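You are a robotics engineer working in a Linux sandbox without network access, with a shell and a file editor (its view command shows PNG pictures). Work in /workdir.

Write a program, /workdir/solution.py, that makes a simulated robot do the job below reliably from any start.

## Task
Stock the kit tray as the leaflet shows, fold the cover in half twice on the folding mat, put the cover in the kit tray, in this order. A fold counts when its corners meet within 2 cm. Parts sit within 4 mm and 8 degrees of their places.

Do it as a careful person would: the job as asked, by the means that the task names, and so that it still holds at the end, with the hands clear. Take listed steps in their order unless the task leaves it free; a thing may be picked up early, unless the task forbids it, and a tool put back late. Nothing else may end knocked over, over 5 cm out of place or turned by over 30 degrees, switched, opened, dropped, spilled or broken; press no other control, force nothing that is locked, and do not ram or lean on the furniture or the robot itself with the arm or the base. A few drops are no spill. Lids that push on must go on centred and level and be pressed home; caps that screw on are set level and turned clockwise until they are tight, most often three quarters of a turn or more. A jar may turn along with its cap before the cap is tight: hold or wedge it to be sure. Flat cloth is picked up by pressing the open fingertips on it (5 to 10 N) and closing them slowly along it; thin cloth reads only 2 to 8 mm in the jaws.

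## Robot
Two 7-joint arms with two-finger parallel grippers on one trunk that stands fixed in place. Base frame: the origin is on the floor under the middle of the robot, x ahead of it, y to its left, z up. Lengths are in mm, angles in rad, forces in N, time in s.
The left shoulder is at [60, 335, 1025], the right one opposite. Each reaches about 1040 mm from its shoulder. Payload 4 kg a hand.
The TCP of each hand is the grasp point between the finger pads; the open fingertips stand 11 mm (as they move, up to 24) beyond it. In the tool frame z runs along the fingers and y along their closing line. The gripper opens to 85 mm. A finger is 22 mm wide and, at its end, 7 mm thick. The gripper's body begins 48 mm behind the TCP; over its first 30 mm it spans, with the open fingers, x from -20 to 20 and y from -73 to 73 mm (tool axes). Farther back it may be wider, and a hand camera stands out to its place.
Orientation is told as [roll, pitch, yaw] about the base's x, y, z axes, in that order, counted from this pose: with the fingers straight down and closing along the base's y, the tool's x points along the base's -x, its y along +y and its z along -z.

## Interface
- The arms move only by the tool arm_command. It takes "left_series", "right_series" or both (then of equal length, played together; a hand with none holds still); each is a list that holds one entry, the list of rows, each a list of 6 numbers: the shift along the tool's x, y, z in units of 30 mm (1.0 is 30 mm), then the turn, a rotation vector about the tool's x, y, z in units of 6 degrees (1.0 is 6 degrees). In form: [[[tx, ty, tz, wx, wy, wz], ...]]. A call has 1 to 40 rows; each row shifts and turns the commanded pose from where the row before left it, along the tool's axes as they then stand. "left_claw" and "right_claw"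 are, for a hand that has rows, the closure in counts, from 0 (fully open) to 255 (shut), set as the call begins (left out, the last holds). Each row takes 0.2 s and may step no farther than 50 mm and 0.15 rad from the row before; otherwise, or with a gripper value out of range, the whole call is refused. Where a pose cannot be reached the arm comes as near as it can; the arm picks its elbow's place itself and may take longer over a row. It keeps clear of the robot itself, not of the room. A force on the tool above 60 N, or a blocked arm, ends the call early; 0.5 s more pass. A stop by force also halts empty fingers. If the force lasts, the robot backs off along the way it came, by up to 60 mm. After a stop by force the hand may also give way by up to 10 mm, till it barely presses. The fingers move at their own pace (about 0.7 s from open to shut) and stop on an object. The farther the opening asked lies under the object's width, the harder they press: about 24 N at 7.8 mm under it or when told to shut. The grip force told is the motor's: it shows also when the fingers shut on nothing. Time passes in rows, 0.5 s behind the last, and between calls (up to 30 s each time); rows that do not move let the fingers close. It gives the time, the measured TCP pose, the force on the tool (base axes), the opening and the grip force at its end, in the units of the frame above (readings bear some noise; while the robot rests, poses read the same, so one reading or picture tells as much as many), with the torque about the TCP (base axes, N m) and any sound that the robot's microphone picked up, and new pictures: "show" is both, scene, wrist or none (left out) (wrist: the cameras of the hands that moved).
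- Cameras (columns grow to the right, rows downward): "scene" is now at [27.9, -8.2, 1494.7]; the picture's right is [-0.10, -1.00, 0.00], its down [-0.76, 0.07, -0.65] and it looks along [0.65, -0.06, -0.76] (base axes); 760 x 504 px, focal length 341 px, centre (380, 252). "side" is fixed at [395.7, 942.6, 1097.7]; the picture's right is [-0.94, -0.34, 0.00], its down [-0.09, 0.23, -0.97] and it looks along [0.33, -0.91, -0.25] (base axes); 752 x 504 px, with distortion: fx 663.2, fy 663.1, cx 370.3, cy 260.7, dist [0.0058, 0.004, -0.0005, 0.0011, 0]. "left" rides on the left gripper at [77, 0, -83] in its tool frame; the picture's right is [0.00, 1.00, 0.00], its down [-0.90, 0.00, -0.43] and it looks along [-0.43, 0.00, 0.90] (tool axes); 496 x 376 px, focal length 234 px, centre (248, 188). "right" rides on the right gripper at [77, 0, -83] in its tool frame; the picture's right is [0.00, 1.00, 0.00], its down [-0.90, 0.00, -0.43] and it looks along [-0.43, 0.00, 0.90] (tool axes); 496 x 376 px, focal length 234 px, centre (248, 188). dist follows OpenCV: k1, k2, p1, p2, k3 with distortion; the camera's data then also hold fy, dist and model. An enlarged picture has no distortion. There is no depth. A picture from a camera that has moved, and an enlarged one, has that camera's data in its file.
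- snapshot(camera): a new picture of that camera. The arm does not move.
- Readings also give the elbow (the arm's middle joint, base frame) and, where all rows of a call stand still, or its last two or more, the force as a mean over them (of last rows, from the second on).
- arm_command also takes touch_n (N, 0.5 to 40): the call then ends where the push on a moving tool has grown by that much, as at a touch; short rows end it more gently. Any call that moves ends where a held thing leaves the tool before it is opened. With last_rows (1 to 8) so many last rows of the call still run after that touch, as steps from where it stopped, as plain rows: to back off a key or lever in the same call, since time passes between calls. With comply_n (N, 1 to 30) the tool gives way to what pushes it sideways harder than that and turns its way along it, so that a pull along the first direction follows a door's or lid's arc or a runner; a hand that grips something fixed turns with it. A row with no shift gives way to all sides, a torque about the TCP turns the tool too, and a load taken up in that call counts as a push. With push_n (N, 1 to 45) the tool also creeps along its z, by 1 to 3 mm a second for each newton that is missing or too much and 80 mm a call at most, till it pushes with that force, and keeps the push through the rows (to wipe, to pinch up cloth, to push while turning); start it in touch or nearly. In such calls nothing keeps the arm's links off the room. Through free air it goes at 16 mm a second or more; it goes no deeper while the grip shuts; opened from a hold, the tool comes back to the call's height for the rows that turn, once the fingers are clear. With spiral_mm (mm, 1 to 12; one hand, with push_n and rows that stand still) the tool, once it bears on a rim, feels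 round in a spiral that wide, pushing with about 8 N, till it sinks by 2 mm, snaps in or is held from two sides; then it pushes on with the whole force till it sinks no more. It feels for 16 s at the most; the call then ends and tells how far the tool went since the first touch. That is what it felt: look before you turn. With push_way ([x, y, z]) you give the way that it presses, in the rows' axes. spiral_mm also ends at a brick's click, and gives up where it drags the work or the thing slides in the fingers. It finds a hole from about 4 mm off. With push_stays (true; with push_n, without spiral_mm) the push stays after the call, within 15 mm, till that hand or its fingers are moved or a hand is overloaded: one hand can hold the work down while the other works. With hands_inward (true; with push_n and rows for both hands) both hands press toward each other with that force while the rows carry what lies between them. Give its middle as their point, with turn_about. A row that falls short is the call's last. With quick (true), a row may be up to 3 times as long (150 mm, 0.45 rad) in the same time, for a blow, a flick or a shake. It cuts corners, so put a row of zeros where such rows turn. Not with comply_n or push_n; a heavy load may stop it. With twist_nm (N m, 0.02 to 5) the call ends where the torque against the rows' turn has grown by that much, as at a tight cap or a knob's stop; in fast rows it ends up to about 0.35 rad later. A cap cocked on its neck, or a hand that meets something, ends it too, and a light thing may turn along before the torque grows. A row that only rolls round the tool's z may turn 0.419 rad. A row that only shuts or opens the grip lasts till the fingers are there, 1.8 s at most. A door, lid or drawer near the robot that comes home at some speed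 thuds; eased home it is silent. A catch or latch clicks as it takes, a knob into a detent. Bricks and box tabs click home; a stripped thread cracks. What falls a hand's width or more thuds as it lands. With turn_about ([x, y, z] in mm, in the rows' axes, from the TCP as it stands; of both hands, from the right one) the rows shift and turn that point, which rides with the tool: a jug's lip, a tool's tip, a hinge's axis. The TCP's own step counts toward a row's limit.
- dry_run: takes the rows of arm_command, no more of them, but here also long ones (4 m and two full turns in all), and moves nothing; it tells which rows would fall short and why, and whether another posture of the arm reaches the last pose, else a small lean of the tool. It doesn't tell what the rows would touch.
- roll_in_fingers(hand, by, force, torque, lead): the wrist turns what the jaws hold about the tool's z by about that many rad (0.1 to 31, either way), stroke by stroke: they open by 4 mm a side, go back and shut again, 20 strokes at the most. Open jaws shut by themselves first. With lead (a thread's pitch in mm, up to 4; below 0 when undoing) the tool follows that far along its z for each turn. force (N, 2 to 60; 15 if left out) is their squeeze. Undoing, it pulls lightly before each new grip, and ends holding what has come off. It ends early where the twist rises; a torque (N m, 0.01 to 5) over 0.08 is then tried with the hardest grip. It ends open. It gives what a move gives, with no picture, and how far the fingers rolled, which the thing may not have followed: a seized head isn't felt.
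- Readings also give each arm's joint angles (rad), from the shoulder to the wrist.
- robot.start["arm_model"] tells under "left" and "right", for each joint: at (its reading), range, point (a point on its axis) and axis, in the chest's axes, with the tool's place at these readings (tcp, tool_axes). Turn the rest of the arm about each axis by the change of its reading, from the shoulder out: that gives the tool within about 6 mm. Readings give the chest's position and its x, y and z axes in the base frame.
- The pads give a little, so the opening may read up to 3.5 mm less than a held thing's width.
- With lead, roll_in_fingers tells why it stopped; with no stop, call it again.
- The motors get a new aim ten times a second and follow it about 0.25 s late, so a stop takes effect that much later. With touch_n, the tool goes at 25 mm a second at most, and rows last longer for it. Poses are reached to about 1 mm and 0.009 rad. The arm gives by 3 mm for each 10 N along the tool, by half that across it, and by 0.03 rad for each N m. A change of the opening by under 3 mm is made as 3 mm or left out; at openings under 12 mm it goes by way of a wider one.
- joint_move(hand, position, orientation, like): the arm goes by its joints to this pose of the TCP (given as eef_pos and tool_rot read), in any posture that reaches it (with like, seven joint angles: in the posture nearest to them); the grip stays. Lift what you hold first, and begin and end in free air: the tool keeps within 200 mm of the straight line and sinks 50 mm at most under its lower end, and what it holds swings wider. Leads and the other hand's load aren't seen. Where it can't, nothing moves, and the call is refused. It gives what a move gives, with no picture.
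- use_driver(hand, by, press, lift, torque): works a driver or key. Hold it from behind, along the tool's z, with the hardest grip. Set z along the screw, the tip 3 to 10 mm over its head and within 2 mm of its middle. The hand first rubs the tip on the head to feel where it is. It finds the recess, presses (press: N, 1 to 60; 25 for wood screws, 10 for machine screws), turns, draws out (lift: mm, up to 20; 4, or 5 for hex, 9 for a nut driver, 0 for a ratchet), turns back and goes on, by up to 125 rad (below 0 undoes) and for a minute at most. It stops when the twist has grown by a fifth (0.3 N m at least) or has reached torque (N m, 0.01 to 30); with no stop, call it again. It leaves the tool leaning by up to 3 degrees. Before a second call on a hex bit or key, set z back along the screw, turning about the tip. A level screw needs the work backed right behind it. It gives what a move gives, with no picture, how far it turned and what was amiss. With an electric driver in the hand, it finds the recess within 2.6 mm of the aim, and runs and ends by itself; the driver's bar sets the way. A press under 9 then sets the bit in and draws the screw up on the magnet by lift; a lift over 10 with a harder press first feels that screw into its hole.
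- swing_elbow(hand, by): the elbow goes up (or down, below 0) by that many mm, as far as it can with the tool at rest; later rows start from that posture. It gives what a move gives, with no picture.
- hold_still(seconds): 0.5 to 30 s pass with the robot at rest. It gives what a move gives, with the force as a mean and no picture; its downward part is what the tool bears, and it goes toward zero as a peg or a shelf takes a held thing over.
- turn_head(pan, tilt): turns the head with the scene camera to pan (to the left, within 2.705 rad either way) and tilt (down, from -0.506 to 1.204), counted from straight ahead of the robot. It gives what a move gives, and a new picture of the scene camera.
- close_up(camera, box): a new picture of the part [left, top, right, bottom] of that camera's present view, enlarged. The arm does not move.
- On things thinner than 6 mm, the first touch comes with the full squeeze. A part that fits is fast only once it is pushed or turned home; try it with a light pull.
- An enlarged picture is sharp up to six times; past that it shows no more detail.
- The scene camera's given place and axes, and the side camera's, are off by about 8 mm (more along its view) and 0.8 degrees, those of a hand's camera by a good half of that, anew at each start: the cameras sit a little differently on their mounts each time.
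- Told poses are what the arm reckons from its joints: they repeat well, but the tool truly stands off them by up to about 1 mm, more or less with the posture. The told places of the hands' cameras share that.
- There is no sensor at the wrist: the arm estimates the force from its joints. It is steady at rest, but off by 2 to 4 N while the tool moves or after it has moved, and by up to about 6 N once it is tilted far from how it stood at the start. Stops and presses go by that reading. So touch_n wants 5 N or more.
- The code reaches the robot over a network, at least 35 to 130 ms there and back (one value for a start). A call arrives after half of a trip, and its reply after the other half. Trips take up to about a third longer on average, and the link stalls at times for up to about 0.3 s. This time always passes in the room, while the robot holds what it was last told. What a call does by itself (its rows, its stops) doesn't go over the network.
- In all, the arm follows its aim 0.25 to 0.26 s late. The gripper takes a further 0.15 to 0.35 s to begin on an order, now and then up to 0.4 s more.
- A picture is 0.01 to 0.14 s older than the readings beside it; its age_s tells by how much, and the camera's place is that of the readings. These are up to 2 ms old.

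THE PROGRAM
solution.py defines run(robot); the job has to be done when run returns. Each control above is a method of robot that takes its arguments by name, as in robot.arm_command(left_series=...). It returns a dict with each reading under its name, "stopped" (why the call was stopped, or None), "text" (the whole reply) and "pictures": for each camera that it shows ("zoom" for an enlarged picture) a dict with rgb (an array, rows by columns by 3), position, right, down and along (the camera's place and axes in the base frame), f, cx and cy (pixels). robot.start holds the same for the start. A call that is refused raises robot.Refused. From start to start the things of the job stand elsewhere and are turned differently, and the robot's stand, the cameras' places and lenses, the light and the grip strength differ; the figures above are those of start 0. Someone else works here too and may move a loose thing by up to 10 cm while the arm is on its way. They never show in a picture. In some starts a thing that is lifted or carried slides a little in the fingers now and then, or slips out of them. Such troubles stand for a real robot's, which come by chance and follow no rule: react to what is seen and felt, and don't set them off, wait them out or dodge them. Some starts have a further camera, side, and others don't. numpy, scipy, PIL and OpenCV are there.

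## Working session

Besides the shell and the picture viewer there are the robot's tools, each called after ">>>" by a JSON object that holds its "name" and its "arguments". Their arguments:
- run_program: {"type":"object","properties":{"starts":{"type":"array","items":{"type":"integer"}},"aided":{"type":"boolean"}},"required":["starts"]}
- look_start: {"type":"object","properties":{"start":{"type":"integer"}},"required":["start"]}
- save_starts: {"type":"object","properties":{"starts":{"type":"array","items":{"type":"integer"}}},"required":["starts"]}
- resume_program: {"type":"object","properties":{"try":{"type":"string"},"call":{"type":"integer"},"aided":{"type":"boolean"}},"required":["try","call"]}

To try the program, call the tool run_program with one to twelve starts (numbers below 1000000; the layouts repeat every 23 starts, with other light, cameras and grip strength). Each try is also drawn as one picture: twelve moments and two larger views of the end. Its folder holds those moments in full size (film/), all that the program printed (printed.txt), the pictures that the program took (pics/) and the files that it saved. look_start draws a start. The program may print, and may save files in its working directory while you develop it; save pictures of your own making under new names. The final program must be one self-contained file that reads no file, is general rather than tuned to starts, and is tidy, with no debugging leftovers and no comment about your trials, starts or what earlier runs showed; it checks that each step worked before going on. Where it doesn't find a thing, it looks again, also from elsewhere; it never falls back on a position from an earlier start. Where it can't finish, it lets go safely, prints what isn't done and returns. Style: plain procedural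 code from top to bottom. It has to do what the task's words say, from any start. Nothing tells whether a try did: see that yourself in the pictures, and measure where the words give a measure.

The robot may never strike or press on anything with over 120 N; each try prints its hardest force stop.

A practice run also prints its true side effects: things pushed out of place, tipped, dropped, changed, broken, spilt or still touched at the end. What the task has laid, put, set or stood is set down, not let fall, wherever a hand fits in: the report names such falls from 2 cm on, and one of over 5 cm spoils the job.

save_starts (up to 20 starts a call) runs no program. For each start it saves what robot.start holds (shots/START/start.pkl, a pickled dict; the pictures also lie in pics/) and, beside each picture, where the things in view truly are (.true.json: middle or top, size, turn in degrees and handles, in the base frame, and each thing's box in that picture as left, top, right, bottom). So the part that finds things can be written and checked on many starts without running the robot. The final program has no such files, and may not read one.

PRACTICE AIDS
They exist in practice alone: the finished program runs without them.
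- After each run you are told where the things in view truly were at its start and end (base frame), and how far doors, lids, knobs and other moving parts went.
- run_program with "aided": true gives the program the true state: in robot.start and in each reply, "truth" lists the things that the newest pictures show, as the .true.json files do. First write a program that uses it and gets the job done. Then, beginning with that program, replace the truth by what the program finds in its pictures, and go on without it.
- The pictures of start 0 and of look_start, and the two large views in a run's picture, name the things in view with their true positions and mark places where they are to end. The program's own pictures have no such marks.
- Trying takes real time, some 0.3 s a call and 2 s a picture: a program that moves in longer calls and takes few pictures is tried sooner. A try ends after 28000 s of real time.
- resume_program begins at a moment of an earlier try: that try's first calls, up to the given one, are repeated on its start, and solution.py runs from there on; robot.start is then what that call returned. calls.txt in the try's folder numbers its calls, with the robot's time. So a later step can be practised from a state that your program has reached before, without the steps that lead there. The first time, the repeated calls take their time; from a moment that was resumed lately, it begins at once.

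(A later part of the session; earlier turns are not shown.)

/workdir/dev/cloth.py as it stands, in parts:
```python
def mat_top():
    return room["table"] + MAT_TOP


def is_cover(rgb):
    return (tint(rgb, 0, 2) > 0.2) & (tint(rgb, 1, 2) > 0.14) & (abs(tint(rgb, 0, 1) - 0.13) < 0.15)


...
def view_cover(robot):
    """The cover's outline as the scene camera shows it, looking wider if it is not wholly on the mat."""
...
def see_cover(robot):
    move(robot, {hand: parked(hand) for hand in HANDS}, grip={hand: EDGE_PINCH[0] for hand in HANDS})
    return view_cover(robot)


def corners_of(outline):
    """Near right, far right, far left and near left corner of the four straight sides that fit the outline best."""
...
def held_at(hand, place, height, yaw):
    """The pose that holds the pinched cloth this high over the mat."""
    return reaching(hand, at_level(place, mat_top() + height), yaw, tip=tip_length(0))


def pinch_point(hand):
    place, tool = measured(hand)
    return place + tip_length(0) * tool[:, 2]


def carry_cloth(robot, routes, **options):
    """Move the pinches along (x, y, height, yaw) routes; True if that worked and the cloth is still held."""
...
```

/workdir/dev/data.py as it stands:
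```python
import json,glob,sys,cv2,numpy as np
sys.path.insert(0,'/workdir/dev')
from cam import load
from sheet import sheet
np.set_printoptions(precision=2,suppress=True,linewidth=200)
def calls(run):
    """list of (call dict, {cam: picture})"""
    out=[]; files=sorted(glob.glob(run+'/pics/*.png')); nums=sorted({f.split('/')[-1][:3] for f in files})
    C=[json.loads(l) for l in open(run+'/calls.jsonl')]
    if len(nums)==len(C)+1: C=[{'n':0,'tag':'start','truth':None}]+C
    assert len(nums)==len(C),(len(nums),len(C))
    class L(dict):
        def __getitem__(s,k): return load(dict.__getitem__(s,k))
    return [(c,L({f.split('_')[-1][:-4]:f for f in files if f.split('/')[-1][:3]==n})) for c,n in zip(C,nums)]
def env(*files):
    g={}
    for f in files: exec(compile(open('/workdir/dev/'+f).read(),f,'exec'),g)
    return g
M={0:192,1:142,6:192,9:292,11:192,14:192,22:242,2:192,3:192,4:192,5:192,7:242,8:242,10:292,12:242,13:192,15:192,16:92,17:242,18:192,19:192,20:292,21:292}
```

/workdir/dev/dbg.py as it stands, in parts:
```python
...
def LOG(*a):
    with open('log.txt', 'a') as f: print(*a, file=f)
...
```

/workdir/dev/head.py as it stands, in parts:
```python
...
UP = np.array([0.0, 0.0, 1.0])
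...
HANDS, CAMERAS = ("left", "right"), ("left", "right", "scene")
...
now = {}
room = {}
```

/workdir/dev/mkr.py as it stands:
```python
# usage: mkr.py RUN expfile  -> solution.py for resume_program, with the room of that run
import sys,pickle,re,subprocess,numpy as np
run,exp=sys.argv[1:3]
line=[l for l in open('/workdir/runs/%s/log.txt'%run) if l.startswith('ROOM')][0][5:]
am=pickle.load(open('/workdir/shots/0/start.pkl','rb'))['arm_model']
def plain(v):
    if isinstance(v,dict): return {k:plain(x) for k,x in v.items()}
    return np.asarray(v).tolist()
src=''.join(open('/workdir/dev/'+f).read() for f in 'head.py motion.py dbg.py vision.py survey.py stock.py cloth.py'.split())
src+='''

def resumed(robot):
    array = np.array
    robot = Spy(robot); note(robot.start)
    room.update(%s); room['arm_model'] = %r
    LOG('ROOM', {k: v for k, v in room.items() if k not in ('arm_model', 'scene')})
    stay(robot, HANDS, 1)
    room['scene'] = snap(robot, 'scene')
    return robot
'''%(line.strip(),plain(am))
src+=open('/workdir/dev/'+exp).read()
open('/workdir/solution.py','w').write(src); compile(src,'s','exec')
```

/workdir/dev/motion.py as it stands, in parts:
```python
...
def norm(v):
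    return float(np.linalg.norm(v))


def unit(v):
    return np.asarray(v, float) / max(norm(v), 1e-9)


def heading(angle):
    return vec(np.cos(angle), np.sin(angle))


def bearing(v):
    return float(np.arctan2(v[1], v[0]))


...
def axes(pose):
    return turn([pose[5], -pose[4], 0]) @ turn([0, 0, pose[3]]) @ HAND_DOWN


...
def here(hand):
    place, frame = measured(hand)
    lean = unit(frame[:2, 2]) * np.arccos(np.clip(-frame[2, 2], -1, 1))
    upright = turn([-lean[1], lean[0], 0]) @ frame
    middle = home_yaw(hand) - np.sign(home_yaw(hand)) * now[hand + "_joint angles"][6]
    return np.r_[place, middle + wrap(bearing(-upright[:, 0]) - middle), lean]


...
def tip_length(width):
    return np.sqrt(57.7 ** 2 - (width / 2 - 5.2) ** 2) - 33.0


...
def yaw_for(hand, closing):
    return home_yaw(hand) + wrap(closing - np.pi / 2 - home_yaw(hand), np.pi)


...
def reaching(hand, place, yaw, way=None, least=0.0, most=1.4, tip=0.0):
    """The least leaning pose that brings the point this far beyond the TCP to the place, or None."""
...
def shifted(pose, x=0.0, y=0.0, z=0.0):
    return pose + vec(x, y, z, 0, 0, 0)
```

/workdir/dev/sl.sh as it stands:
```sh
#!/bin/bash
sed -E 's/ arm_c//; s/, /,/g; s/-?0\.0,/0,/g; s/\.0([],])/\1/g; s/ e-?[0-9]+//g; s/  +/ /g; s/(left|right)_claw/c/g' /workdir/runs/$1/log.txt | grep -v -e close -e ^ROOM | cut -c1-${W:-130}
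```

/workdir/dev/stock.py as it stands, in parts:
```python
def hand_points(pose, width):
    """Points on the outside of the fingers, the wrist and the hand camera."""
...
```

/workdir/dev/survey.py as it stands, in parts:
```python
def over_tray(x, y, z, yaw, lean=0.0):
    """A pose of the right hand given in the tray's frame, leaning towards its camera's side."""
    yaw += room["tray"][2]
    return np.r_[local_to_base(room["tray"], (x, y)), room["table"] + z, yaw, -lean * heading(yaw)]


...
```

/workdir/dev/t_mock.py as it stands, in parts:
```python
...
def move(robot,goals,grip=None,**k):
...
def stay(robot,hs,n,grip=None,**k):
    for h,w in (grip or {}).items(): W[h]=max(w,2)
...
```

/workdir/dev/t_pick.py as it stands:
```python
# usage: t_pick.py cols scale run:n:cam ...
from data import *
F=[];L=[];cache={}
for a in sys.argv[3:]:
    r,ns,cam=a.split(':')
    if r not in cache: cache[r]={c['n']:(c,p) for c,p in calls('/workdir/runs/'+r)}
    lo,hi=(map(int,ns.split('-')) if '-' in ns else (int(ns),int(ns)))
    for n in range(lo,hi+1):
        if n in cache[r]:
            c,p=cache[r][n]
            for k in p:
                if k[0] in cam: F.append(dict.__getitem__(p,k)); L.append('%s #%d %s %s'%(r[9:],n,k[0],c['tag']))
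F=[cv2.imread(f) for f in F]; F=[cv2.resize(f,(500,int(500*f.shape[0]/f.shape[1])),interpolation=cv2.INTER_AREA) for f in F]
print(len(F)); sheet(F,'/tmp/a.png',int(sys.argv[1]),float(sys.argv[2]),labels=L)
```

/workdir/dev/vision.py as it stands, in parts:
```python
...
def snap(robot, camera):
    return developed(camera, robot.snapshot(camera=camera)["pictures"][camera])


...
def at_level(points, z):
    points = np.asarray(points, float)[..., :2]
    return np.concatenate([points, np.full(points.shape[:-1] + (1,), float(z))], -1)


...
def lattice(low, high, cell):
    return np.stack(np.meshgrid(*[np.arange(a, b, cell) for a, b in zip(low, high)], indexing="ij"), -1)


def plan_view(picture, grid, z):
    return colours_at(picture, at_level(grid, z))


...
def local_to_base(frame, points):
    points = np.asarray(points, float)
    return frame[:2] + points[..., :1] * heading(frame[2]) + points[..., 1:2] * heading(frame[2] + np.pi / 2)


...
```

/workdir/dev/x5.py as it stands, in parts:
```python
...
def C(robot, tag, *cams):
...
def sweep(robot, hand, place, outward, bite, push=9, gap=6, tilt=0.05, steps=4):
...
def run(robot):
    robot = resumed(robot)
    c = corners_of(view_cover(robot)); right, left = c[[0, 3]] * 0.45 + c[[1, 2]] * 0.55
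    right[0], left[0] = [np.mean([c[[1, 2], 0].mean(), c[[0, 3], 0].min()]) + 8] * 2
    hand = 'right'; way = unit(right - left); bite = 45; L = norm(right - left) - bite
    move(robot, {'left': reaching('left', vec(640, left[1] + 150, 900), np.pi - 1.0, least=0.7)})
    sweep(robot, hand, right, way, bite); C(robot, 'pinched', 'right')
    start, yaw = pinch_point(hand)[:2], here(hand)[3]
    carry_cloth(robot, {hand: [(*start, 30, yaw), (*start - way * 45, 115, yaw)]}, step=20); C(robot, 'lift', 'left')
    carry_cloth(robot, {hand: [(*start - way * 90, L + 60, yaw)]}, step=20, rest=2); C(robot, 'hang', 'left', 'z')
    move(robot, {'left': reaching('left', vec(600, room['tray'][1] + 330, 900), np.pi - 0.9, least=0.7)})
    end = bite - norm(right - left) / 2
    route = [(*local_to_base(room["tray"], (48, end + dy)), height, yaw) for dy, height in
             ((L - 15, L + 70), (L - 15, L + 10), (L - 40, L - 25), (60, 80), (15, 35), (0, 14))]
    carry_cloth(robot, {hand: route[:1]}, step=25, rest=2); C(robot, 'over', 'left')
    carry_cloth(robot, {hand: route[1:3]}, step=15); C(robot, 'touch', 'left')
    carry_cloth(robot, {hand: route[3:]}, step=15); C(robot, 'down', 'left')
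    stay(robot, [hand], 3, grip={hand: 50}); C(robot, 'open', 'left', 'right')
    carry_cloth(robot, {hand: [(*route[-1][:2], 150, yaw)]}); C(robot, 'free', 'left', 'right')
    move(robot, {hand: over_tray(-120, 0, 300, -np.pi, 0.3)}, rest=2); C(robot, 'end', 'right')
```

View /tmp/a.png

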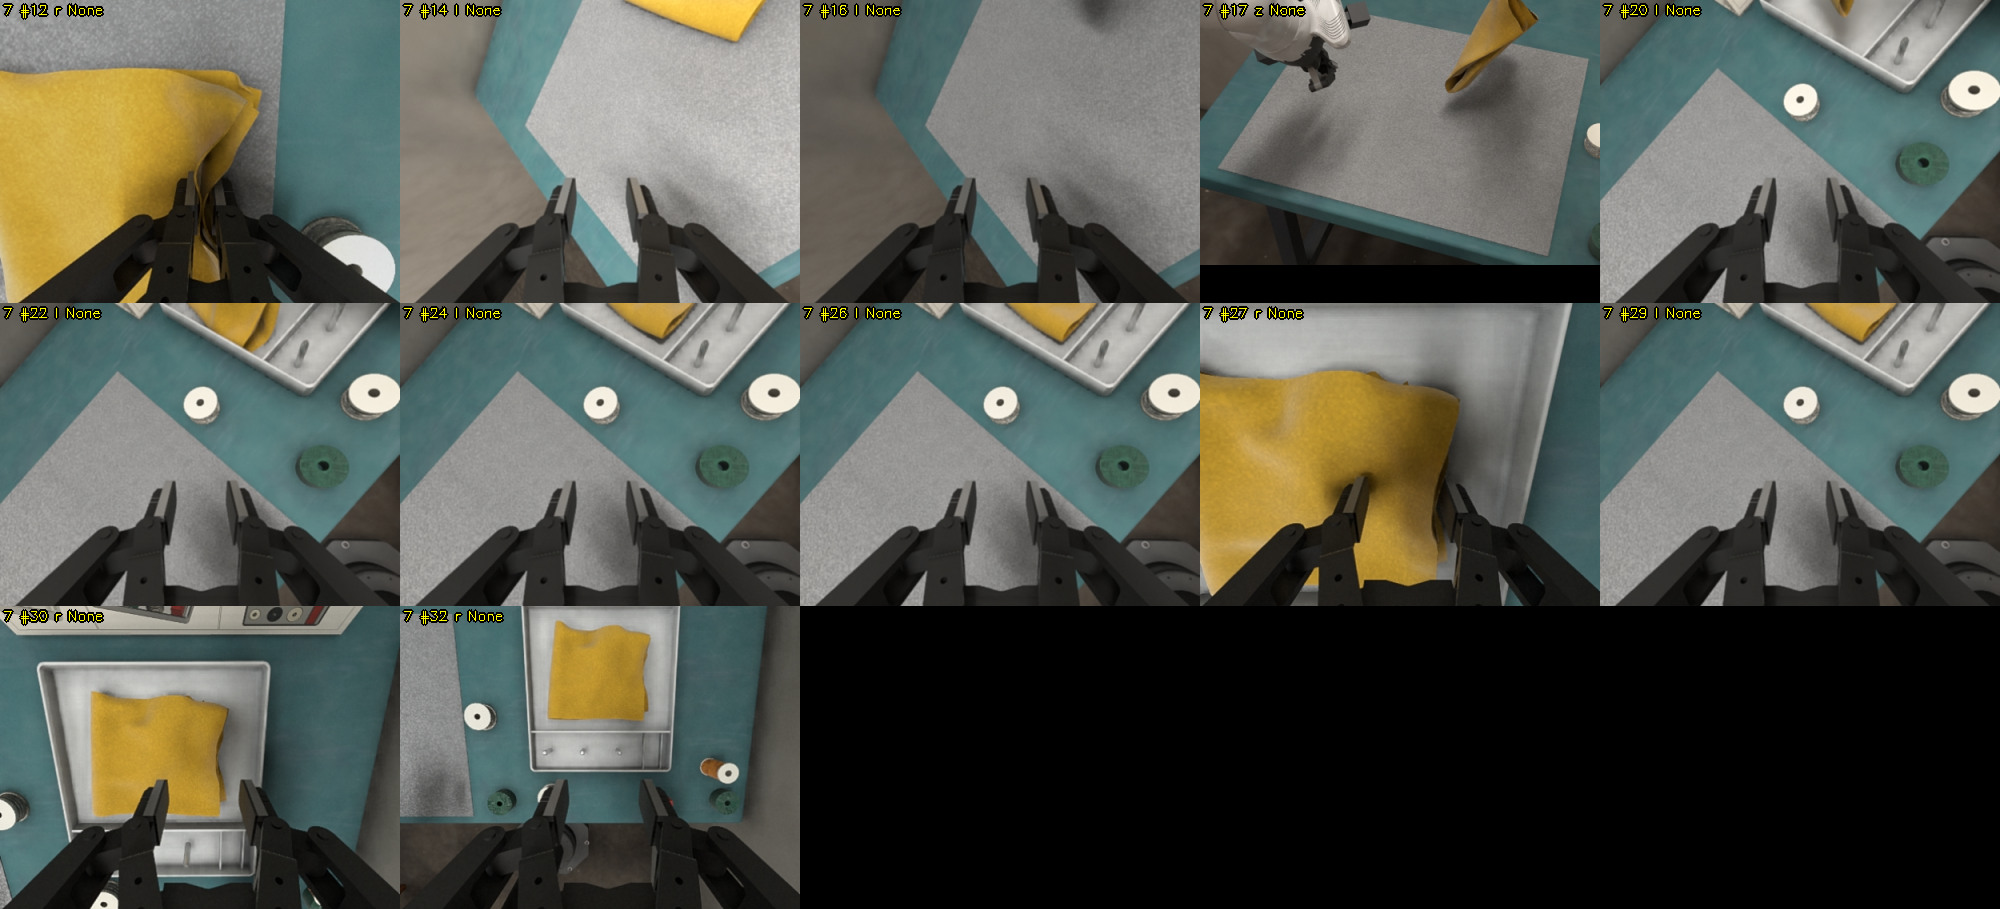

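```bash
cd /workdir
cat dev/xc.py > dev/x6.py; cat >> dev/x6.py <<'E'

def run(robot):
    robot = resumed(robot)
    c = corners_of(view_cover(robot)); right, left = c[[0, 3]] * 0.45 + c[[1, 2]] * 0.55
    right[0], left[0] = [np.mean([c[[1, 2], 0].mean(), c[[0, 3], 0].min()]) + 8] * 2
    hand = 'right'; way = unit(left - right); bite = 38; L = norm(right - left) - bite
    sweep(robot, hand, left, way, bite); C(robot, 'pinched', 'right')
    start, yaw = pinch_point(hand)[:2], here(hand)[3]
    move(robot, {'left': np.r_[520, 330, 900, np.pi - 1.2, 0.4, -0.5]})
    carry_cloth(robot, {hand: [(*start, 30, yaw), (*start - way * 45, 115, yaw)]}, step=20); C(robot, 'lift', 'left')
    carry_cloth(robot, {hand: [(*start - way * 90, L + 60, yaw)]}, step=20, rest=2); C(robot, 'hang', 'left', 'z')
    end = norm(right - left) / 2 - bite + 8
    route = [(*local_to_base(room["tray"], (48, end - dy)), height, yaw) for dy, height in
             ((L + 5, L + 70), (L + 5, L + 12), (L - 40, L - 20), (70, 80), (20, 35), (0, 14))]
    carry_cloth(robot, {hand: route[:1]}, step=25, rest=2)
    move(robot, {'left': np.r_[560, room['tray'][1] + 290, 900, np.pi - 0.9, 0.5, -0.6]}); C(robot, 'over', 'left')
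    carry_cloth(robot, {hand: route[1:3]}, step=15); C(robot, 'touch', 'left')
    carry_cloth(robot, {hand: route[3:]}, step=15); C(robot, 'down', 'left')
    stay(robot, [hand], 3, grip={hand: 45}); C(robot, 'open', 'left', 'right')
    carry_cloth(robot, {hand: [(*route[-1][:2], 150, yaw)]}); C(robot, 'free', 'left', 'right')
    move(robot, {hand: over_tray(-120, 0, 300, -np.pi, 0.3)}, rest=2); C(robot, 'end', 'right')
E
python dev/mkr.py 011_start7 x6.py
```

```text
(no output)
```

>>> {"name": "resume_program", "arguments": {"try": "015_start7", "call": 132, "aided": true}}

```text
start 7: the program ran to its end; ended at 239 s after 32 calls; force stops 0; side effects: none; picture: runs/017_start7/film.png
truly, at the start (base frame, mm): thread spool middle [624.0, -535.0, 773.0], turned 140.0 degrees; webbing coil middle [547.0, -82.0, 752.0], turned 168.0 degrees; piping reel middle [730.0, -52.0, 752.0], turned 36.0 degrees; webbing coil middle [549.0, -569.0, 752.0], turned 12.0 degrees; piping reel middle [559.0, -190.0, 752.0], turned 18.0 degrees; tack box middle [526.0, -433.0, 762.0], turned -82.0 degrees; cover middle [698.0, 254.0, 765.0], its own corners [[785.0, 289.0, 743.0], [751.0, 159.0, 743.0], [726.0, 219.0, 788.0], [634.0, 323.0, 743.0]], 21% lying open; kit tray top [818.0, -298.0, 744.0], turned -90.0 degrees
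truly, at the end (base frame, mm): thread spool middle [624.0, -535.0, 773.0], turned 140.0 degrees; webbing coil middle [547.0, -82.0, 752.0], turned 168.0 degrees; piping reel middle [730.0, -52.0, 752.0], turned 36.0 degrees; webbing coil middle [549.0, -569.0, 752.0], turned 12.0 degrees; piping reel middle [559.0, -190.0, 752.0], turned 18.0 degrees; tack box middle [526.0, -433.0, 762.0], turned -82.0 degrees; cover middle [801.0, -329.0, 767.0], its own corners [[802.0, -390.0, 750.0], [839.0, -397.0, 757.0], [738.0, -383.0, 753.0], [793.0, -269.0, 745.0]], 16% lying open; folding mat top [718.0, 242.0, 742.0], turned -90.0 degrees; kit tray top [818.0, -298.0, 744.0], turned -90.0 degrees; kit tray middle [778.0, -298.0, 765.0], turned -90.0 degrees
```

```bash
cd /workdir; dev/sl.sh 017_start7 | grep -E '^(==|C|   !)' ; cd dev; python t_pick.py 4 0.8 017_start7:4-90:lrz
cd ..; sed -e 's/(60, 80), (15, 35), (0, 14))/(60, 85), (-22, 42), (-18, 32), (0, 14))/; s/bite = 45/bite = 42/' dev/x5.py > dev/x7.py; python dev/mkr.py 011_start7 x7.py
```

```text
C pinched 36.5 10.8 [[859,4,745],[845,11,753],[846,5,752],[854,21,757]] [6,14,14,17,18,21]
C lift 36.5 10.8 [[859,4,745],[849,16,751],[846,6,755],[854,21,757]] [9,11,16,16,17,21]
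C hang 36.5 10.8 [[798,80,746],[787,49,788],[769,51,744],[786,59,752]] [20,24,37,41,47,53]
C over 36.5 10.8 [[812,-403,755],[821,-429,800],[739,-380,752],[797,-280,755]] [52,76,106,115,123,157]
C touch 36.5 10.8 [[799,-396,745],[811,-428,745],[736,-383,754],[796,-283,756]] [34,64,87,113,116,146]
C down 36.5 10.8 [[802,-390,751],[839,-396,757],[738,-383,752],[793,-269,745]] [37,64,101,121,126,135]
C open 36.5 44.8 [[802,-390,750],[839,-397,757],[738,-383,753],[793,-269,745]] [38,64,102,121,126,136]
C free 36.5 44.8 [[802,-390,750],[839,-397,757],[738,-383,753],[793,-269,745]] [38,64,102,121,126,136]
C end 36.5 44.8 [[802,-390,750],[839,-397,757],[738,-383,753],[793,-269,745]] [38,64,102,121,126,136]
12
```

View /tmp/a.png

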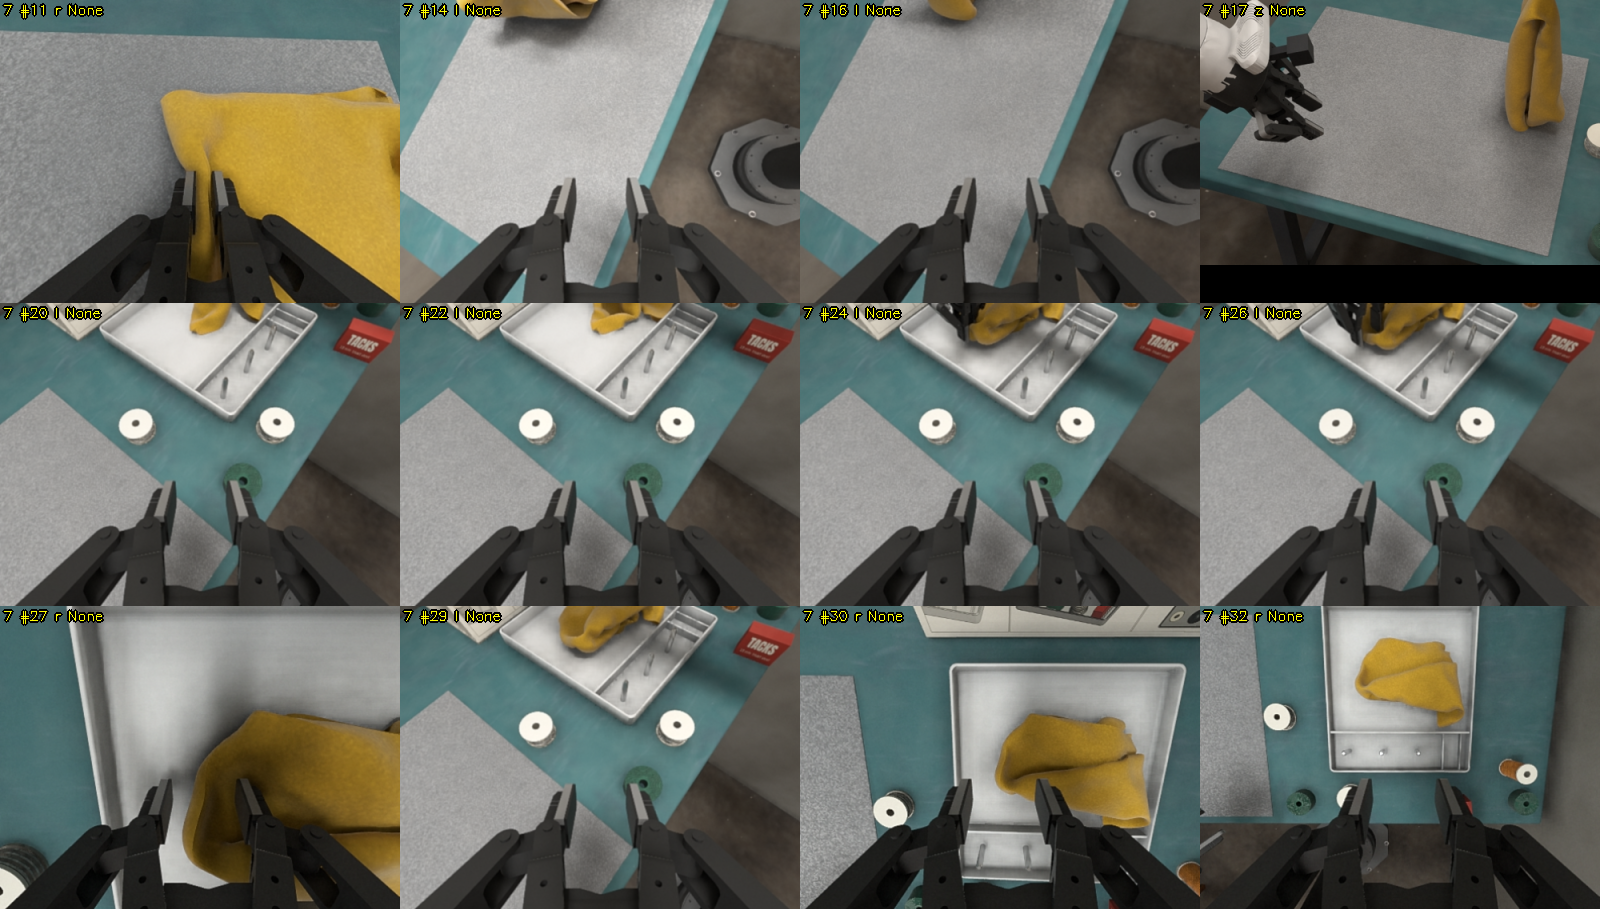

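>>> {"name": "resume_program", "arguments": {"try": "015_start7", "call": 132, "aided": true}}

```text
start 7: the program ran to its end; ended at 235 s after 32 calls; force stops 0; side effects: none; picture: runs/018_start7/film.png
truly, at the start (base frame, mm): thread spool middle [624.0, -535.0, 773.0], turned 140.0 degrees; webbing coil middle [547.0, -82.0, 752.0], turned 168.0 degrees; piping reel middle [730.0, -52.0, 752.0], turned 36.0 degrees; webbing coil middle [549.0, -569.0, 752.0], turned 12.0 degrees; piping reel middle [559.0, -190.0, 752.0], turned 18.0 degrees; tack box middle [526.0, -433.0, 762.0], turned -82.0 degrees; cover middle [698.0, 254.0, 765.0], its own corners [[785.0, 289.0, 743.0], [751.0, 159.0, 743.0], [726.0, 219.0, 788.0], [634.0, 323.0, 743.0]], 21% lying open; kit tray top [818.0, -298.0, 744.0], turned -90.0 degrees
truly, at the end (base frame, mm): thread spool middle [624.0, -535.0, 773.0], turned 140.0 degrees; webbing coil middle [547.0, -82.0, 752.0], turned 168.0 degrees; piping reel middle [730.0, -52.0, 752.0], turned 36.0 degrees; webbing coil middle [549.0, -569.0, 752.0], turned 12.0 degrees; piping reel middle [559.0, -190.0, 752.0], turned 18.0 degrees; tack box middle [526.0, -433.0, 762.0], turned -82.0 degrees; cover middle [820.0, -313.0, 750.0], its own corners [[866.0, -408.0, 745.0], [887.0, -414.0, 758.0], [883.0, -420.0, 764.0], [893.0, -409.0, 760.0]], 25% lying open; folding mat top [718.0, 242.0, 742.0], turned -90.0 degrees; kit tray top [818.0, -298.0, 744.0], turned -90.0 degrees; kit tray middle [778.0, -298.0, 765.0], turned -90.0 degrees
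```

```bash
cd /workdir; dev/sl.sh 018_start7 | grep -E '^(==|C|   !)'
```

```text
C pinched 36.5 5.5 [[836,12,746],[839,20,775],[836,18,782],[846,21,766]] [7,11,19,24,30,36]
C lift 36.5 5.1 [[810,52,836],[834,67,874],[833,67,882],[832,57,848]] [8,25,27,35,47,53]
C hang 36.5 5.1 [[803,100,947],[829,103,1011],[827,106,1015],[826,100,994]] [5,17,21,52,69,72]
C over 36.5 5.1 [[831,-243,958],[879,-226,1014],[877,-223,1019],[871,-243,991]] [6,29,34,51,75,78]
C touch 36.5 5.1 [[837,-272,867],[884,-245,917],[882,-242,922],[876,-266,893]] [6,32,38,47,73,77]
C down 36.5 5.1 [[866,-401,757],[876,-382,793],[874,-378,799],[880,-383,784]] [7,9,16,35,41,48]
C open 36.5 50.4 [[866,-408,745],[879,-411,760],[874,-417,765],[887,-409,761]] [8,9,15,20,23,26]
C free 36.5 50.4 [[866,-408,745],[887,-414,758],[883,-420,764],[893,-409,760]] [8,9,15,25,28,30]
C end 36.5 50.4 [[866,-408,745],[887,-414,758],[883,-420,764],[893,-409,760]] [8,9,15,25,28,30]
```

```bash
cd /workdir
python - <<'E'
import re,glob,numpy as np,ast
np.set_printoptions(precision=0,suppress=True,linewidth=200)
for f in sorted(glob.glob('runs/011_*/log.txt')):
    last=None;q=None
    for l in open(f):
        if l.startswith('      cover'): last=l
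        if l.startswith('quad'): q=l
        if l.startswith('== fold 1'):
            c=np.array(ast.literal_eval(re.search(r'\[\[.*\]\]',last).group(0)),float)
            print(f[5:16],c.astype(int).tolist(),np.linalg.norm(c-np.roll(c,1,0),axis=1)); print('     ',q.strip())
E
```

```text
011_start0/ [[526, 379, 743], [515, -37, 743], [867, -43, 748], [872, 361, 759]] [347. 416. 352. 404.]
      quad [[507, -37], [859, -41], [884, 358], [522, 378]] [351.58 400.85 362.23 415.99] ragged 13.4
011_start1/ [[524, -99, 757], [524, 306, 754], [871, 313, 748], [866, -89, 762]] [342. 405. 347. 402.]
      quad [[516, -105], [873, -97], [871, 306], [513, 309]] [357.87 403.91 357.93 414.88] ragged 11.2
011_start16 [[931, -147, 743], [519, -146, 754], [514, 204, 748], [919, 202, 759]] [350. 412. 350. 405.]
      quad [[513, -151], [932, -146], [932, 201], [511, 203]] [419.49 348.14 421.61 355.39] ragged 7.8
011_start21 [[520, 471, 743], [532, 60, 743], [876, 59, 750], [874, 463, 743]] [354. 411. 344. 404.]
      quad [[519, 53], [878, 63], [868, 468], [514, 468]] [358.39 405.72 353.51 414.93] ragged 13.2
011_start6/ [[876, 363, 752], [865, -44, 743], [508, -41, 743], [523, 376, 743]] [353. 407. 357. 417.]
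      quad [[503, -39], [856, -45], [870, 361], [520, 377]] [353.15 407.28 350.71 416.62] ragged 13.6
011_start7/ [[870, 12, 758], [865, 416, 757], [519, 421, 743], [523, 5, 743]] [347. 404. 346. 416.]
      quad [[515, 7], [866, 10], [873, 412], [515, 419]] [350.69 401.67 358.11 411.92] ragged 15.1
011_start9/ [[528, 49, 743], [522, 464, 743], [864, 465, 757], [873, 61, 758]] [346. 415. 342. 404.]
      quad [[522, 45], [872, 60], [877, 461], [515, 459]] [350.   401.73 362.5  414.38] ragged 12.6
```

```bash
cd /workdir; cat dev/xc.py > dev/x8.py; cat >> dev/x8.py <<'E'

def pinch_pose(hand, spot, closing, jaws):
    pose = reaching(hand, at_level(spot, mat_top() + 80), yaw_for(hand, closing), heading(closing + np.pi / 2), most=0.8, tip=tip_length(jaws))
    lean = norm(pose[4:])
    return shifted(pose, *unit(pose[4:]) * min(30 * lean, 6), 11 * np.sin(lean) - 80)

def run(robot):
    robot = resumed(robot); jaws = 36
    c = corners_of(view_cover(robot)); C(robot, 'flat')
    across = unit(c[2:].mean(0) - c[:2].mean(0)); depth = bearing(c[1:3].mean(0) - c[[0, 3]].mean(0))
    spots = dict(left=c[2:].mean(0) - 22 * across, right=c[:2].mean(0) + 22 * across)
    poses = {h: pinch_pose(h, spots[h], depth, jaws) for h in HANDS}
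    move(robot, {h: shifted(poses[h], z=160) for h in HANDS}, rest=2, grip={h: jaws for h in HANDS})
    for h in HANDS:
        pic = snap(robot, h); side = 1 if h == 'left' else -1
        frame = np.r_[spots[h], depth]
        grid = lattice((-230, -12), (230.1, 12.1), 0.5)
        yellow = is_cover(plan_view(pic, local_to_base(frame, grid + (0, -side * 14)), mat_top() + 2)).mean(1) > 0.5
        ends = grid[yellow, 0, 0][[0, -1]]
        LOG('C', h, spots[h], ends)
        poses[h][:2] += heading(depth) * ends.mean()
    move(robot, {h: [shifted(poses[h], z=30), shifted(poses[h], z=6)] for h in HANDS})
    for h in HANDS:
        press = dict(push_n=float(8 + np.clip(now[h + "_force"][2], -2, 4)), push_way=(axes(poses[h]).T @ -UP).tolist())
        stay(robot, [h], 7, **press)
        stay(robot, [h], 4, grip={h: 0}, **press); C(robot, 'pinched', h)
    P = {h: pinch_point(h)[:2] for h in HANDS}; Y = {h: here(h)[3] for h in HANDS}
    LOG('C', P)
    near = room['mat'][0] - 210; width = norm(P['left'] - P['right']); middle = room['mat'][1]
    def abreast(*points):
        return {h: [(near + x, middle + side * width / 2, z, Y[h] - depth) for x, z in points] for h, side in zip(HANDS, (1, -1))}
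    carry_cloth(robot, {h: [(*P[h], 100, Y[h])] for h in HANDS}, step=20); C(robot, 'half', 'z')
    carry_cloth(robot, {h: [(*P[h], 210, Y[h])] for h in HANDS}, step=20); C(robot, 'up', 'z')
    carry_cloth(robot, abreast((-70, 210), (-70, 110)), step=25); C(robot, 'front', 'z')
    carry_cloth(robot, abreast((80, 50), (170, 22), (190, 12)), step=20); C(robot, 'laid', 'z')
    stay(robot, HANDS, 3, grip={h: 30 for h in HANDS}); C(robot, 'open', 'left', 'right')
    carry_cloth(robot, abreast((190, 100))); C(robot, 'free', 'left', 'right')
    LOG('C', corners_of(see_cover(robot)).astype(int).tolist())
E
python dev/mkr.py 011_start7 x8.py
```

```text
(no output)
```

>>> {"name": "resume_program", "arguments": {"try": "011_start7", "call": 78, "aided": true}}

```text
start 7: the program ran to its end; ended at 172 s after 30 calls; force stops 0; side effects: none; picture: runs/019_start7/film.png
truly, at the start (base frame, mm): thread spool middle [624.0, -535.0, 773.0], turned 140.0 degrees; webbing coil middle [547.0, -82.0, 752.0], turned 168.0 degrees; piping reel middle [730.0, -52.0, 752.0], turned 36.0 degrees; webbing coil middle [549.0, -569.0, 752.0], turned 12.0 degrees; piping reel middle [559.0, -190.0, 752.0], turned 18.0 degrees; tack box middle [526.0, -433.0, 762.0], turned -82.0 degrees; cover middle [698.0, 254.0, 765.0], its own corners [[785.0, 289.0, 743.0], [751.0, 159.0, 743.0], [726.0, 219.0, 788.0], [634.0, 323.0, 743.0]], 21% lying open; kit tray top [818.0, -298.0, 744.0], turned -90.0 degrees
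truly, at the end (base frame, mm): thread spool middle [624.0, -535.0, 773.0], turned 140.0 degrees; webbing coil middle [547.0, -82.0, 752.0], turned 168.0 degrees; piping reel middle [730.0, -52.0, 752.0], turned 36.0 degrees; webbing coil middle [549.0, -569.0, 752.0], turned 12.0 degrees; piping reel middle [559.0, -190.0, 752.0], turned 18.0 degrees; tack box middle [526.0, -433.0, 762.0], turned -82.0 degrees; cover middle [619.0, 236.0, 744.0], its own corners [[541.0, 28.0, 743.0], [539.0, 444.0, 743.0], [536.0, 443.0, 744.0], [540.0, 29.0, 744.0]], 50% lying open; folding mat top [718.0, 242.0, 742.0], turned -90.0 degrees; kit tray top [818.0, -298.0, 744.0], turned -90.0 degrees; kit tray middle [778.0, -298.0, 765.0], turned -90.0 degrees
```

```bash
cd /workdir; dev/sl.sh 019_start7 | grep -E '^(==|C|   !)' ; cd dev; python t_pick.py 5 0.8 019_start7:5-90:lrz
```

```text
C flat 36.5 36.5 [[870,12,758],[865,416,757],[519,421,743],[523,5,743]] [346,347,404,416,534,539]
C left [694.65 394. ] [-174.5 179. ]
C right [691.54 31.2 ] [-174.5 183. ]
C pinched 2.5 36.5 [[870,12,758],[852,420,757],[538,428,743],[522,10,743]] [314,348,408,418,526,532]
C pinched 2.5 3.2 [[860,7,754],[852,420,757],[538,423,743],[538,8,743]] [314,322,413,415,518,526]
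C {'left': array([699.15,393.9 ]),'right': array([699.1 , 36.79])}
C half 2.5 2.1 [[818,11,754],[803,420,757],[583,420,743],[583,7,743]] [220,235,409,413,468,471]
C up 2.5 2.1 [[721,9,796],[727,416,801],[711,418,792],[684,18,798]] [18,38,400,400,407,409]
C front 2.5 2.1 [[463,34,696],[468,440,701],[454,444,691],[437,40,695]] [17,26,401,404,406,410]
C laid 2.5 2.1 [[541,28,743],[538,444,743],[536,443,744],[540,29,744]] [1,2,414,415,415,416]
C open 30.4 30.0 [[541,28,743],[539,444,743],[536,443,744],[540,29,744]] [1,3,414,415,415,416]
C free 30.4 30.0 [[541,28,743],[539,444,743],[536,443,744],[540,29,744]] [1,3,414,415,415,416]
C [[531,27],[702,32],[711,439],[533,443]]
13
```

View /tmp/a.png

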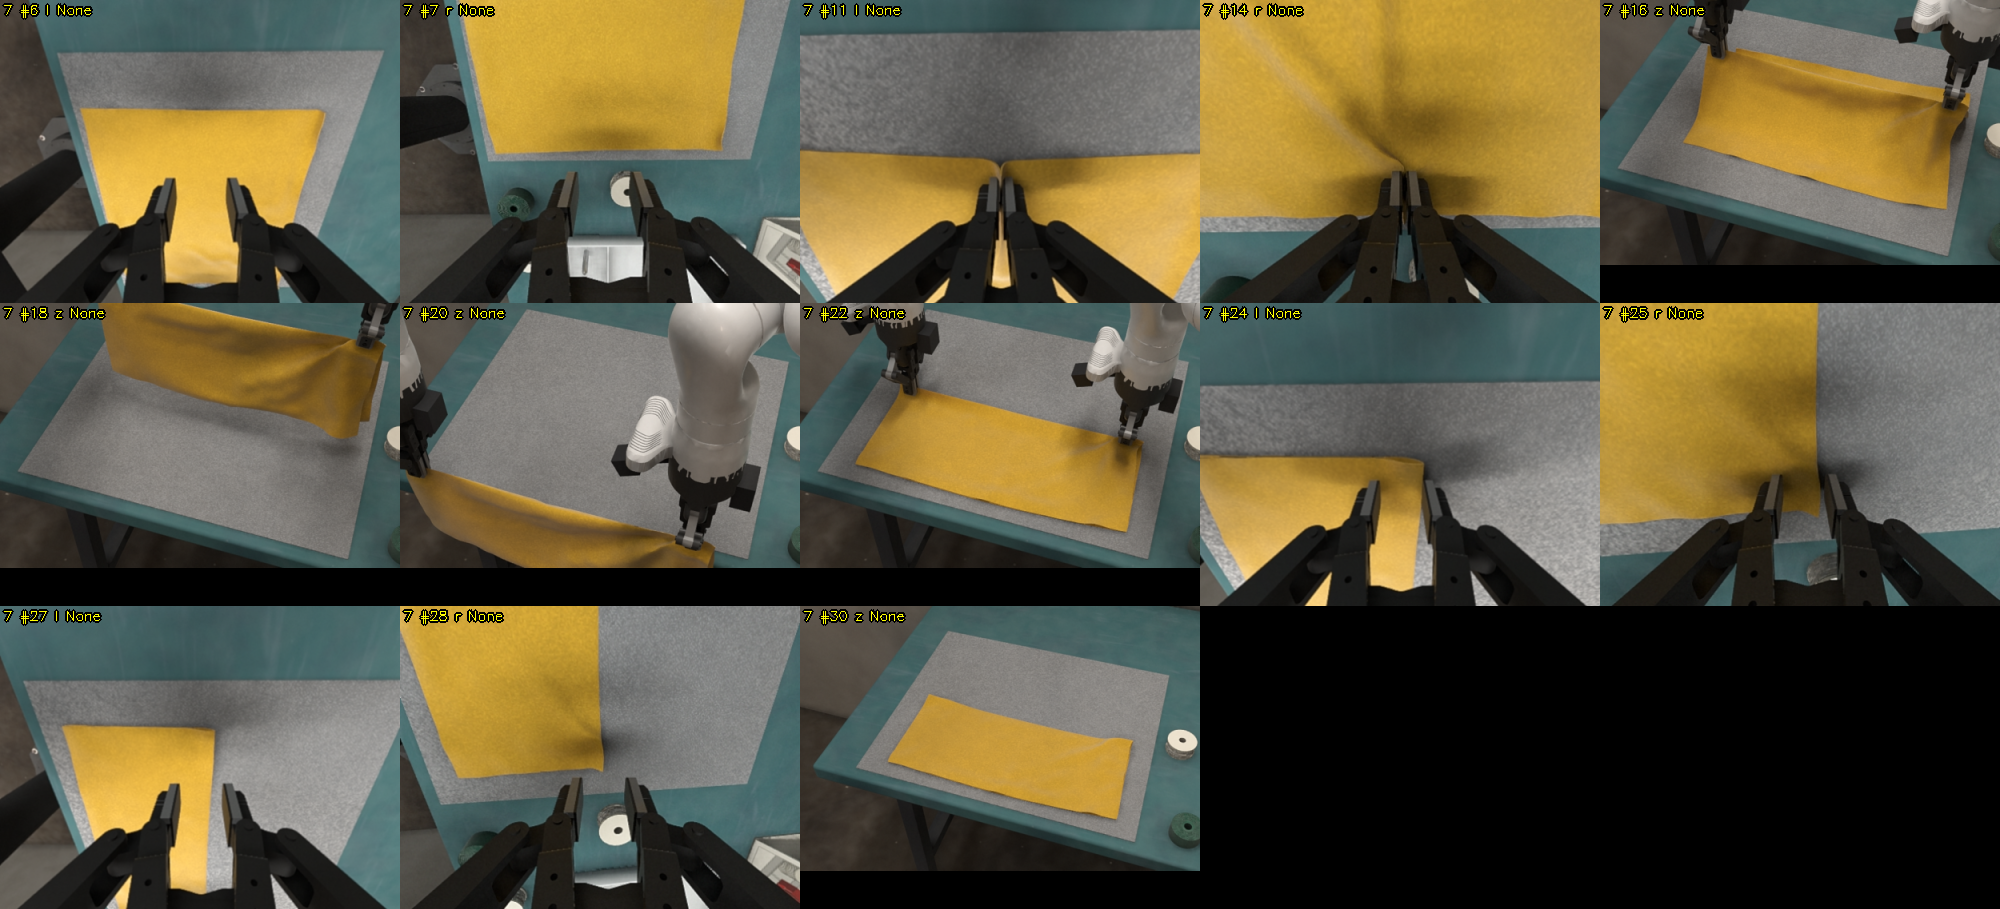

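```bash
cd /workdir
tail -1 runs/019_start7/calls.txt
cat dev/xc.py > dev/x9.py; cat >> dev/x9.py <<'E'

def run(robot):
    robot = resumed(robot)
    c = corners_of(view_cover(robot)); hand = 'left'; bite = 38
    right, left = c[[0, 3]] * 0.58 + c[[1, 2]] * 0.42
    way = unit(right - left)
    move(robot, {'right': np.r_[480, right[1] - 120, 900, -np.pi + 0.7, 0.5, 0.5]})
    sweep(robot, hand, left, -way, bite)
    C(robot, 'pinched', 'left')
    start, yaw = pinch_point(hand)[:2], here(hand)[3]; end = right - way * bite + (start - left - way * ((start - left) @ way)); shift = end - start
    LOG('C', left, right, start, end)
    arc = [(0.04, 0.1), (0.25, 0.33), (0.5, 0.45), (0.75, 0.33), (0.93, 0.12)]
    route = [(*start + shift * part, norm(shift) * rise, yaw) for part, rise in arc]
    carry_cloth(robot, {hand: route}, step=25); C(robot, 'over', 'right')
    def skim(place, h):
        pose = held_at(hand, place, 15, yaw)
        return shifted(pose, z=mat_top() + h - hand_points(pose, 30)[:, 2].min())
    move(robot, {hand: skim(end, 12)}, step=10)
    stay(robot, [hand], 3, grip={hand: 30}); C(robot, 'open', 'right')
    move(robot, {hand: skim(end + way * (bite + 25), 10)}, step=8); C(robot, 'stroked', 'right')
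    move(robot, {hand: skim(end + way * (bite + 25), 90)}); C(robot, 'up', 'right', 'left')
    o = see_cover(robot); C(robot, 'seen')
    c = corners_of(o); LOG('C', c.astype(int).tolist())
    hand = 'right'; centre = c.mean(0); out = unit(unit(c[0] - c[1]) + unit(c[0] - c[3])); bite = 48
    move(robot, {'left': np.r_[480, centre[1] + 200, 900, np.pi - 1.2, 0.2, -0.6]})
    sweep(robot, hand, c[0], out, bite); C(robot, 'pinched', 'right')
    start, yaw = pinch_point(hand)[:2], here(hand)[3]; L = norm(c[2] - start); diag = unit(c[2] - start)
    carry_cloth(robot, {hand: [(*start, 30, yaw), (*start + diag * 60, 150, yaw)]}, step=20); C(robot, 'lift', 'left')
    carry_cloth(robot, {hand: [(*start + diag * 130, L + 60, yaw)]}, step=20, rest=2); C(robot, 'hang', 'left', 'z')
    move(robot, {'left': np.r_[600, room['tray'][1] + 290, 920, np.pi - 0.9, 0.5, -0.7]})
    end = local_to_base(room['tray'], (40, 0)) + start - centre
    route = [(*end + diag * d, h, yaw) for d, h in ((L - 25, L + 70), (L - 25, L + 10), (L - 55, L - 25), (60, 85), (0, 35), (0, 14))]
    carry_cloth(robot, {hand: route[:1]}, step=25, rest=2); C(robot, 'over', 'left')
    carry_cloth(robot, {hand: route[1:3]}, step=15); C(robot, 'touch', 'left')
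    carry_cloth(robot, {hand: route[3:]}, step=15); C(robot, 'down', 'left')
    stay(robot, [hand], 3, grip={hand: 50}); C(robot, 'open', 'right')
    carry_cloth(robot, {hand: [(*route[-1][:2], 150, yaw)]}); C(robot, 'free', 'left', 'right')
    move(robot, {hand: over_tray(-120, 0, 300, -np.pi, 0.3)}, rest=2); C(robot, 'end', 'right')
E
python dev/mkr.py 011_start7 x9.py
```

```text
108 171.7 s close_up
```

>>> {"name": "resume_program", "arguments": {"try": "019_start7", "call": 108, "aided": true}}

```text
start 7: the program ran to its end; ended at 247 s after 54 calls; force stops 0; side effects: none; picture: runs/020_start7/film.png
truly, at the start (base frame, mm): thread spool middle [624.0, -535.0, 773.0], turned 140.0 degrees; webbing coil middle [547.0, -82.0, 752.0], turned 168.0 degrees; piping reel middle [730.0, -52.0, 752.0], turned 36.0 degrees; webbing coil middle [549.0, -569.0, 752.0], turned 12.0 degrees; piping reel middle [559.0, -190.0, 752.0], turned 18.0 degrees; tack box middle [526.0, -433.0, 762.0], turned -82.0 degrees; cover middle [698.0, 254.0, 765.0], its own corners [[785.0, 289.0, 743.0], [751.0, 159.0, 743.0], [726.0, 219.0, 788.0], [634.0, 323.0, 743.0]], 21% lying open; kit tray top [818.0, -298.0, 744.0], turned -90.0 degrees
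truly, at the end (base frame, mm): thread spool middle [624.0, -535.0, 773.0], turned 140.0 degrees; webbing coil middle [547.0, -82.0, 752.0], turned 168.0 degrees; piping reel middle [730.0, -52.0, 752.0], turned 36.0 degrees; webbing coil middle [549.0, -569.0, 752.0], turned 12.0 degrees; piping reel middle [559.0, -190.0, 752.0], turned 18.0 degrees; tack box middle [526.0, -433.0, 762.0], turned -82.0 degrees; cover middle [832.0, -307.0, 755.0], its own corners [[743.0, -392.0, 746.0], [739.0, -356.0, 768.0], [738.0, -400.0, 755.0], [742.0, -389.0, 745.0]], 22% lying open; folding mat top [718.0, 242.0, 742.0], turned -90.0 degrees; kit tray top [818.0, -298.0, 744.0], turned -90.0 degrees; kit tray middle [778.0, -298.0, 765.0], turned -90.0 degrees
```

```bash
cd /workdir; dev/sl.sh 020_start7 | grep -E '^(==|C|   !)' ; cd dev; python t_pick.py 5 0.8 020_start7:5-90:lrz
```

```text
C pinched 4.0 35.9 [[541,28,743],[569,436,747],[564,437,773],[539,30,744]] [3,26,407,408,408,410]
C [608.01 442.09] [603.06 29.78] [609.96 407.57] [605.88 67.75]
C over 2.9 35.9 [[541,29,744],[558,122,787],[546,115,787],[537,34,744]] [6,13,92,96,100,103]
C open 29.6 35.9 [[541,29,744],[559,78,774],[541,46,771],[537,34,745]] [6,28,31,36,57,60]
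C stroked 29.6 35.9 [[541,29,744],[558,75,773],[543,26,747],[537,34,745]] [4,6,10,53,56,57]
C up 29.6 35.9 [[541,29,744],[558,75,773],[543,26,747],[537,34,745]] [4,6,10,53,56,57]
C seen 35.5 35.9 [[541,29,744],[558,75,773],[543,26,747],[537,34,745]] [4,6,10,53,56,57]
C [[538,26],[705,32],[716,237],[528,254]]
C pinched 35.5 5.1 [[572,62,749],[562,76,766],[576,57,764],[567,66,749]] [6,16,19,20,23,24]
C lift 35.5 3.2 [[610,108,890],[598,121,907],[614,103,907],[605,112,890]] [6,18,20,21,24,24]
C hang 35.5 3.2 [[654,161,1033],[637,170,1047],[654,152,1048],[649,165,1031]] [6,17,20,21,23,24]
C over 35.5 3.2 [[893,-220,1043],[874,-208,1050],[889,-226,1058],[890,-215,1040]] [6,16,20,21,23,24]
C touch 35.5 3.2 [[874,-244,948],[856,-231,957],[872,-249,964],[870,-240,945]] [6,16,20,21,23,25]
C down 35.5 3.2 [[766,-374,762],[754,-361,778],[771,-379,778],[761,-370,761]] [6,17,20,21,23,24]
C open 35.5 49.6 [[747,-388,764],[764,-355,777],[770,-390,782],[745,-384,761]] [5,29,33,35,38,39]
C free 35.5 49.6 [[743,-392,746],[739,-356,768],[738,-400,755],[742,-389,745]] [3,13,15,40,42,45]
C end 35.5 50.0 [[743,-392,746],[739,-356,768],[738,-400,755],[742,-389,745]] [3,13,15,40,42,45]
19
```

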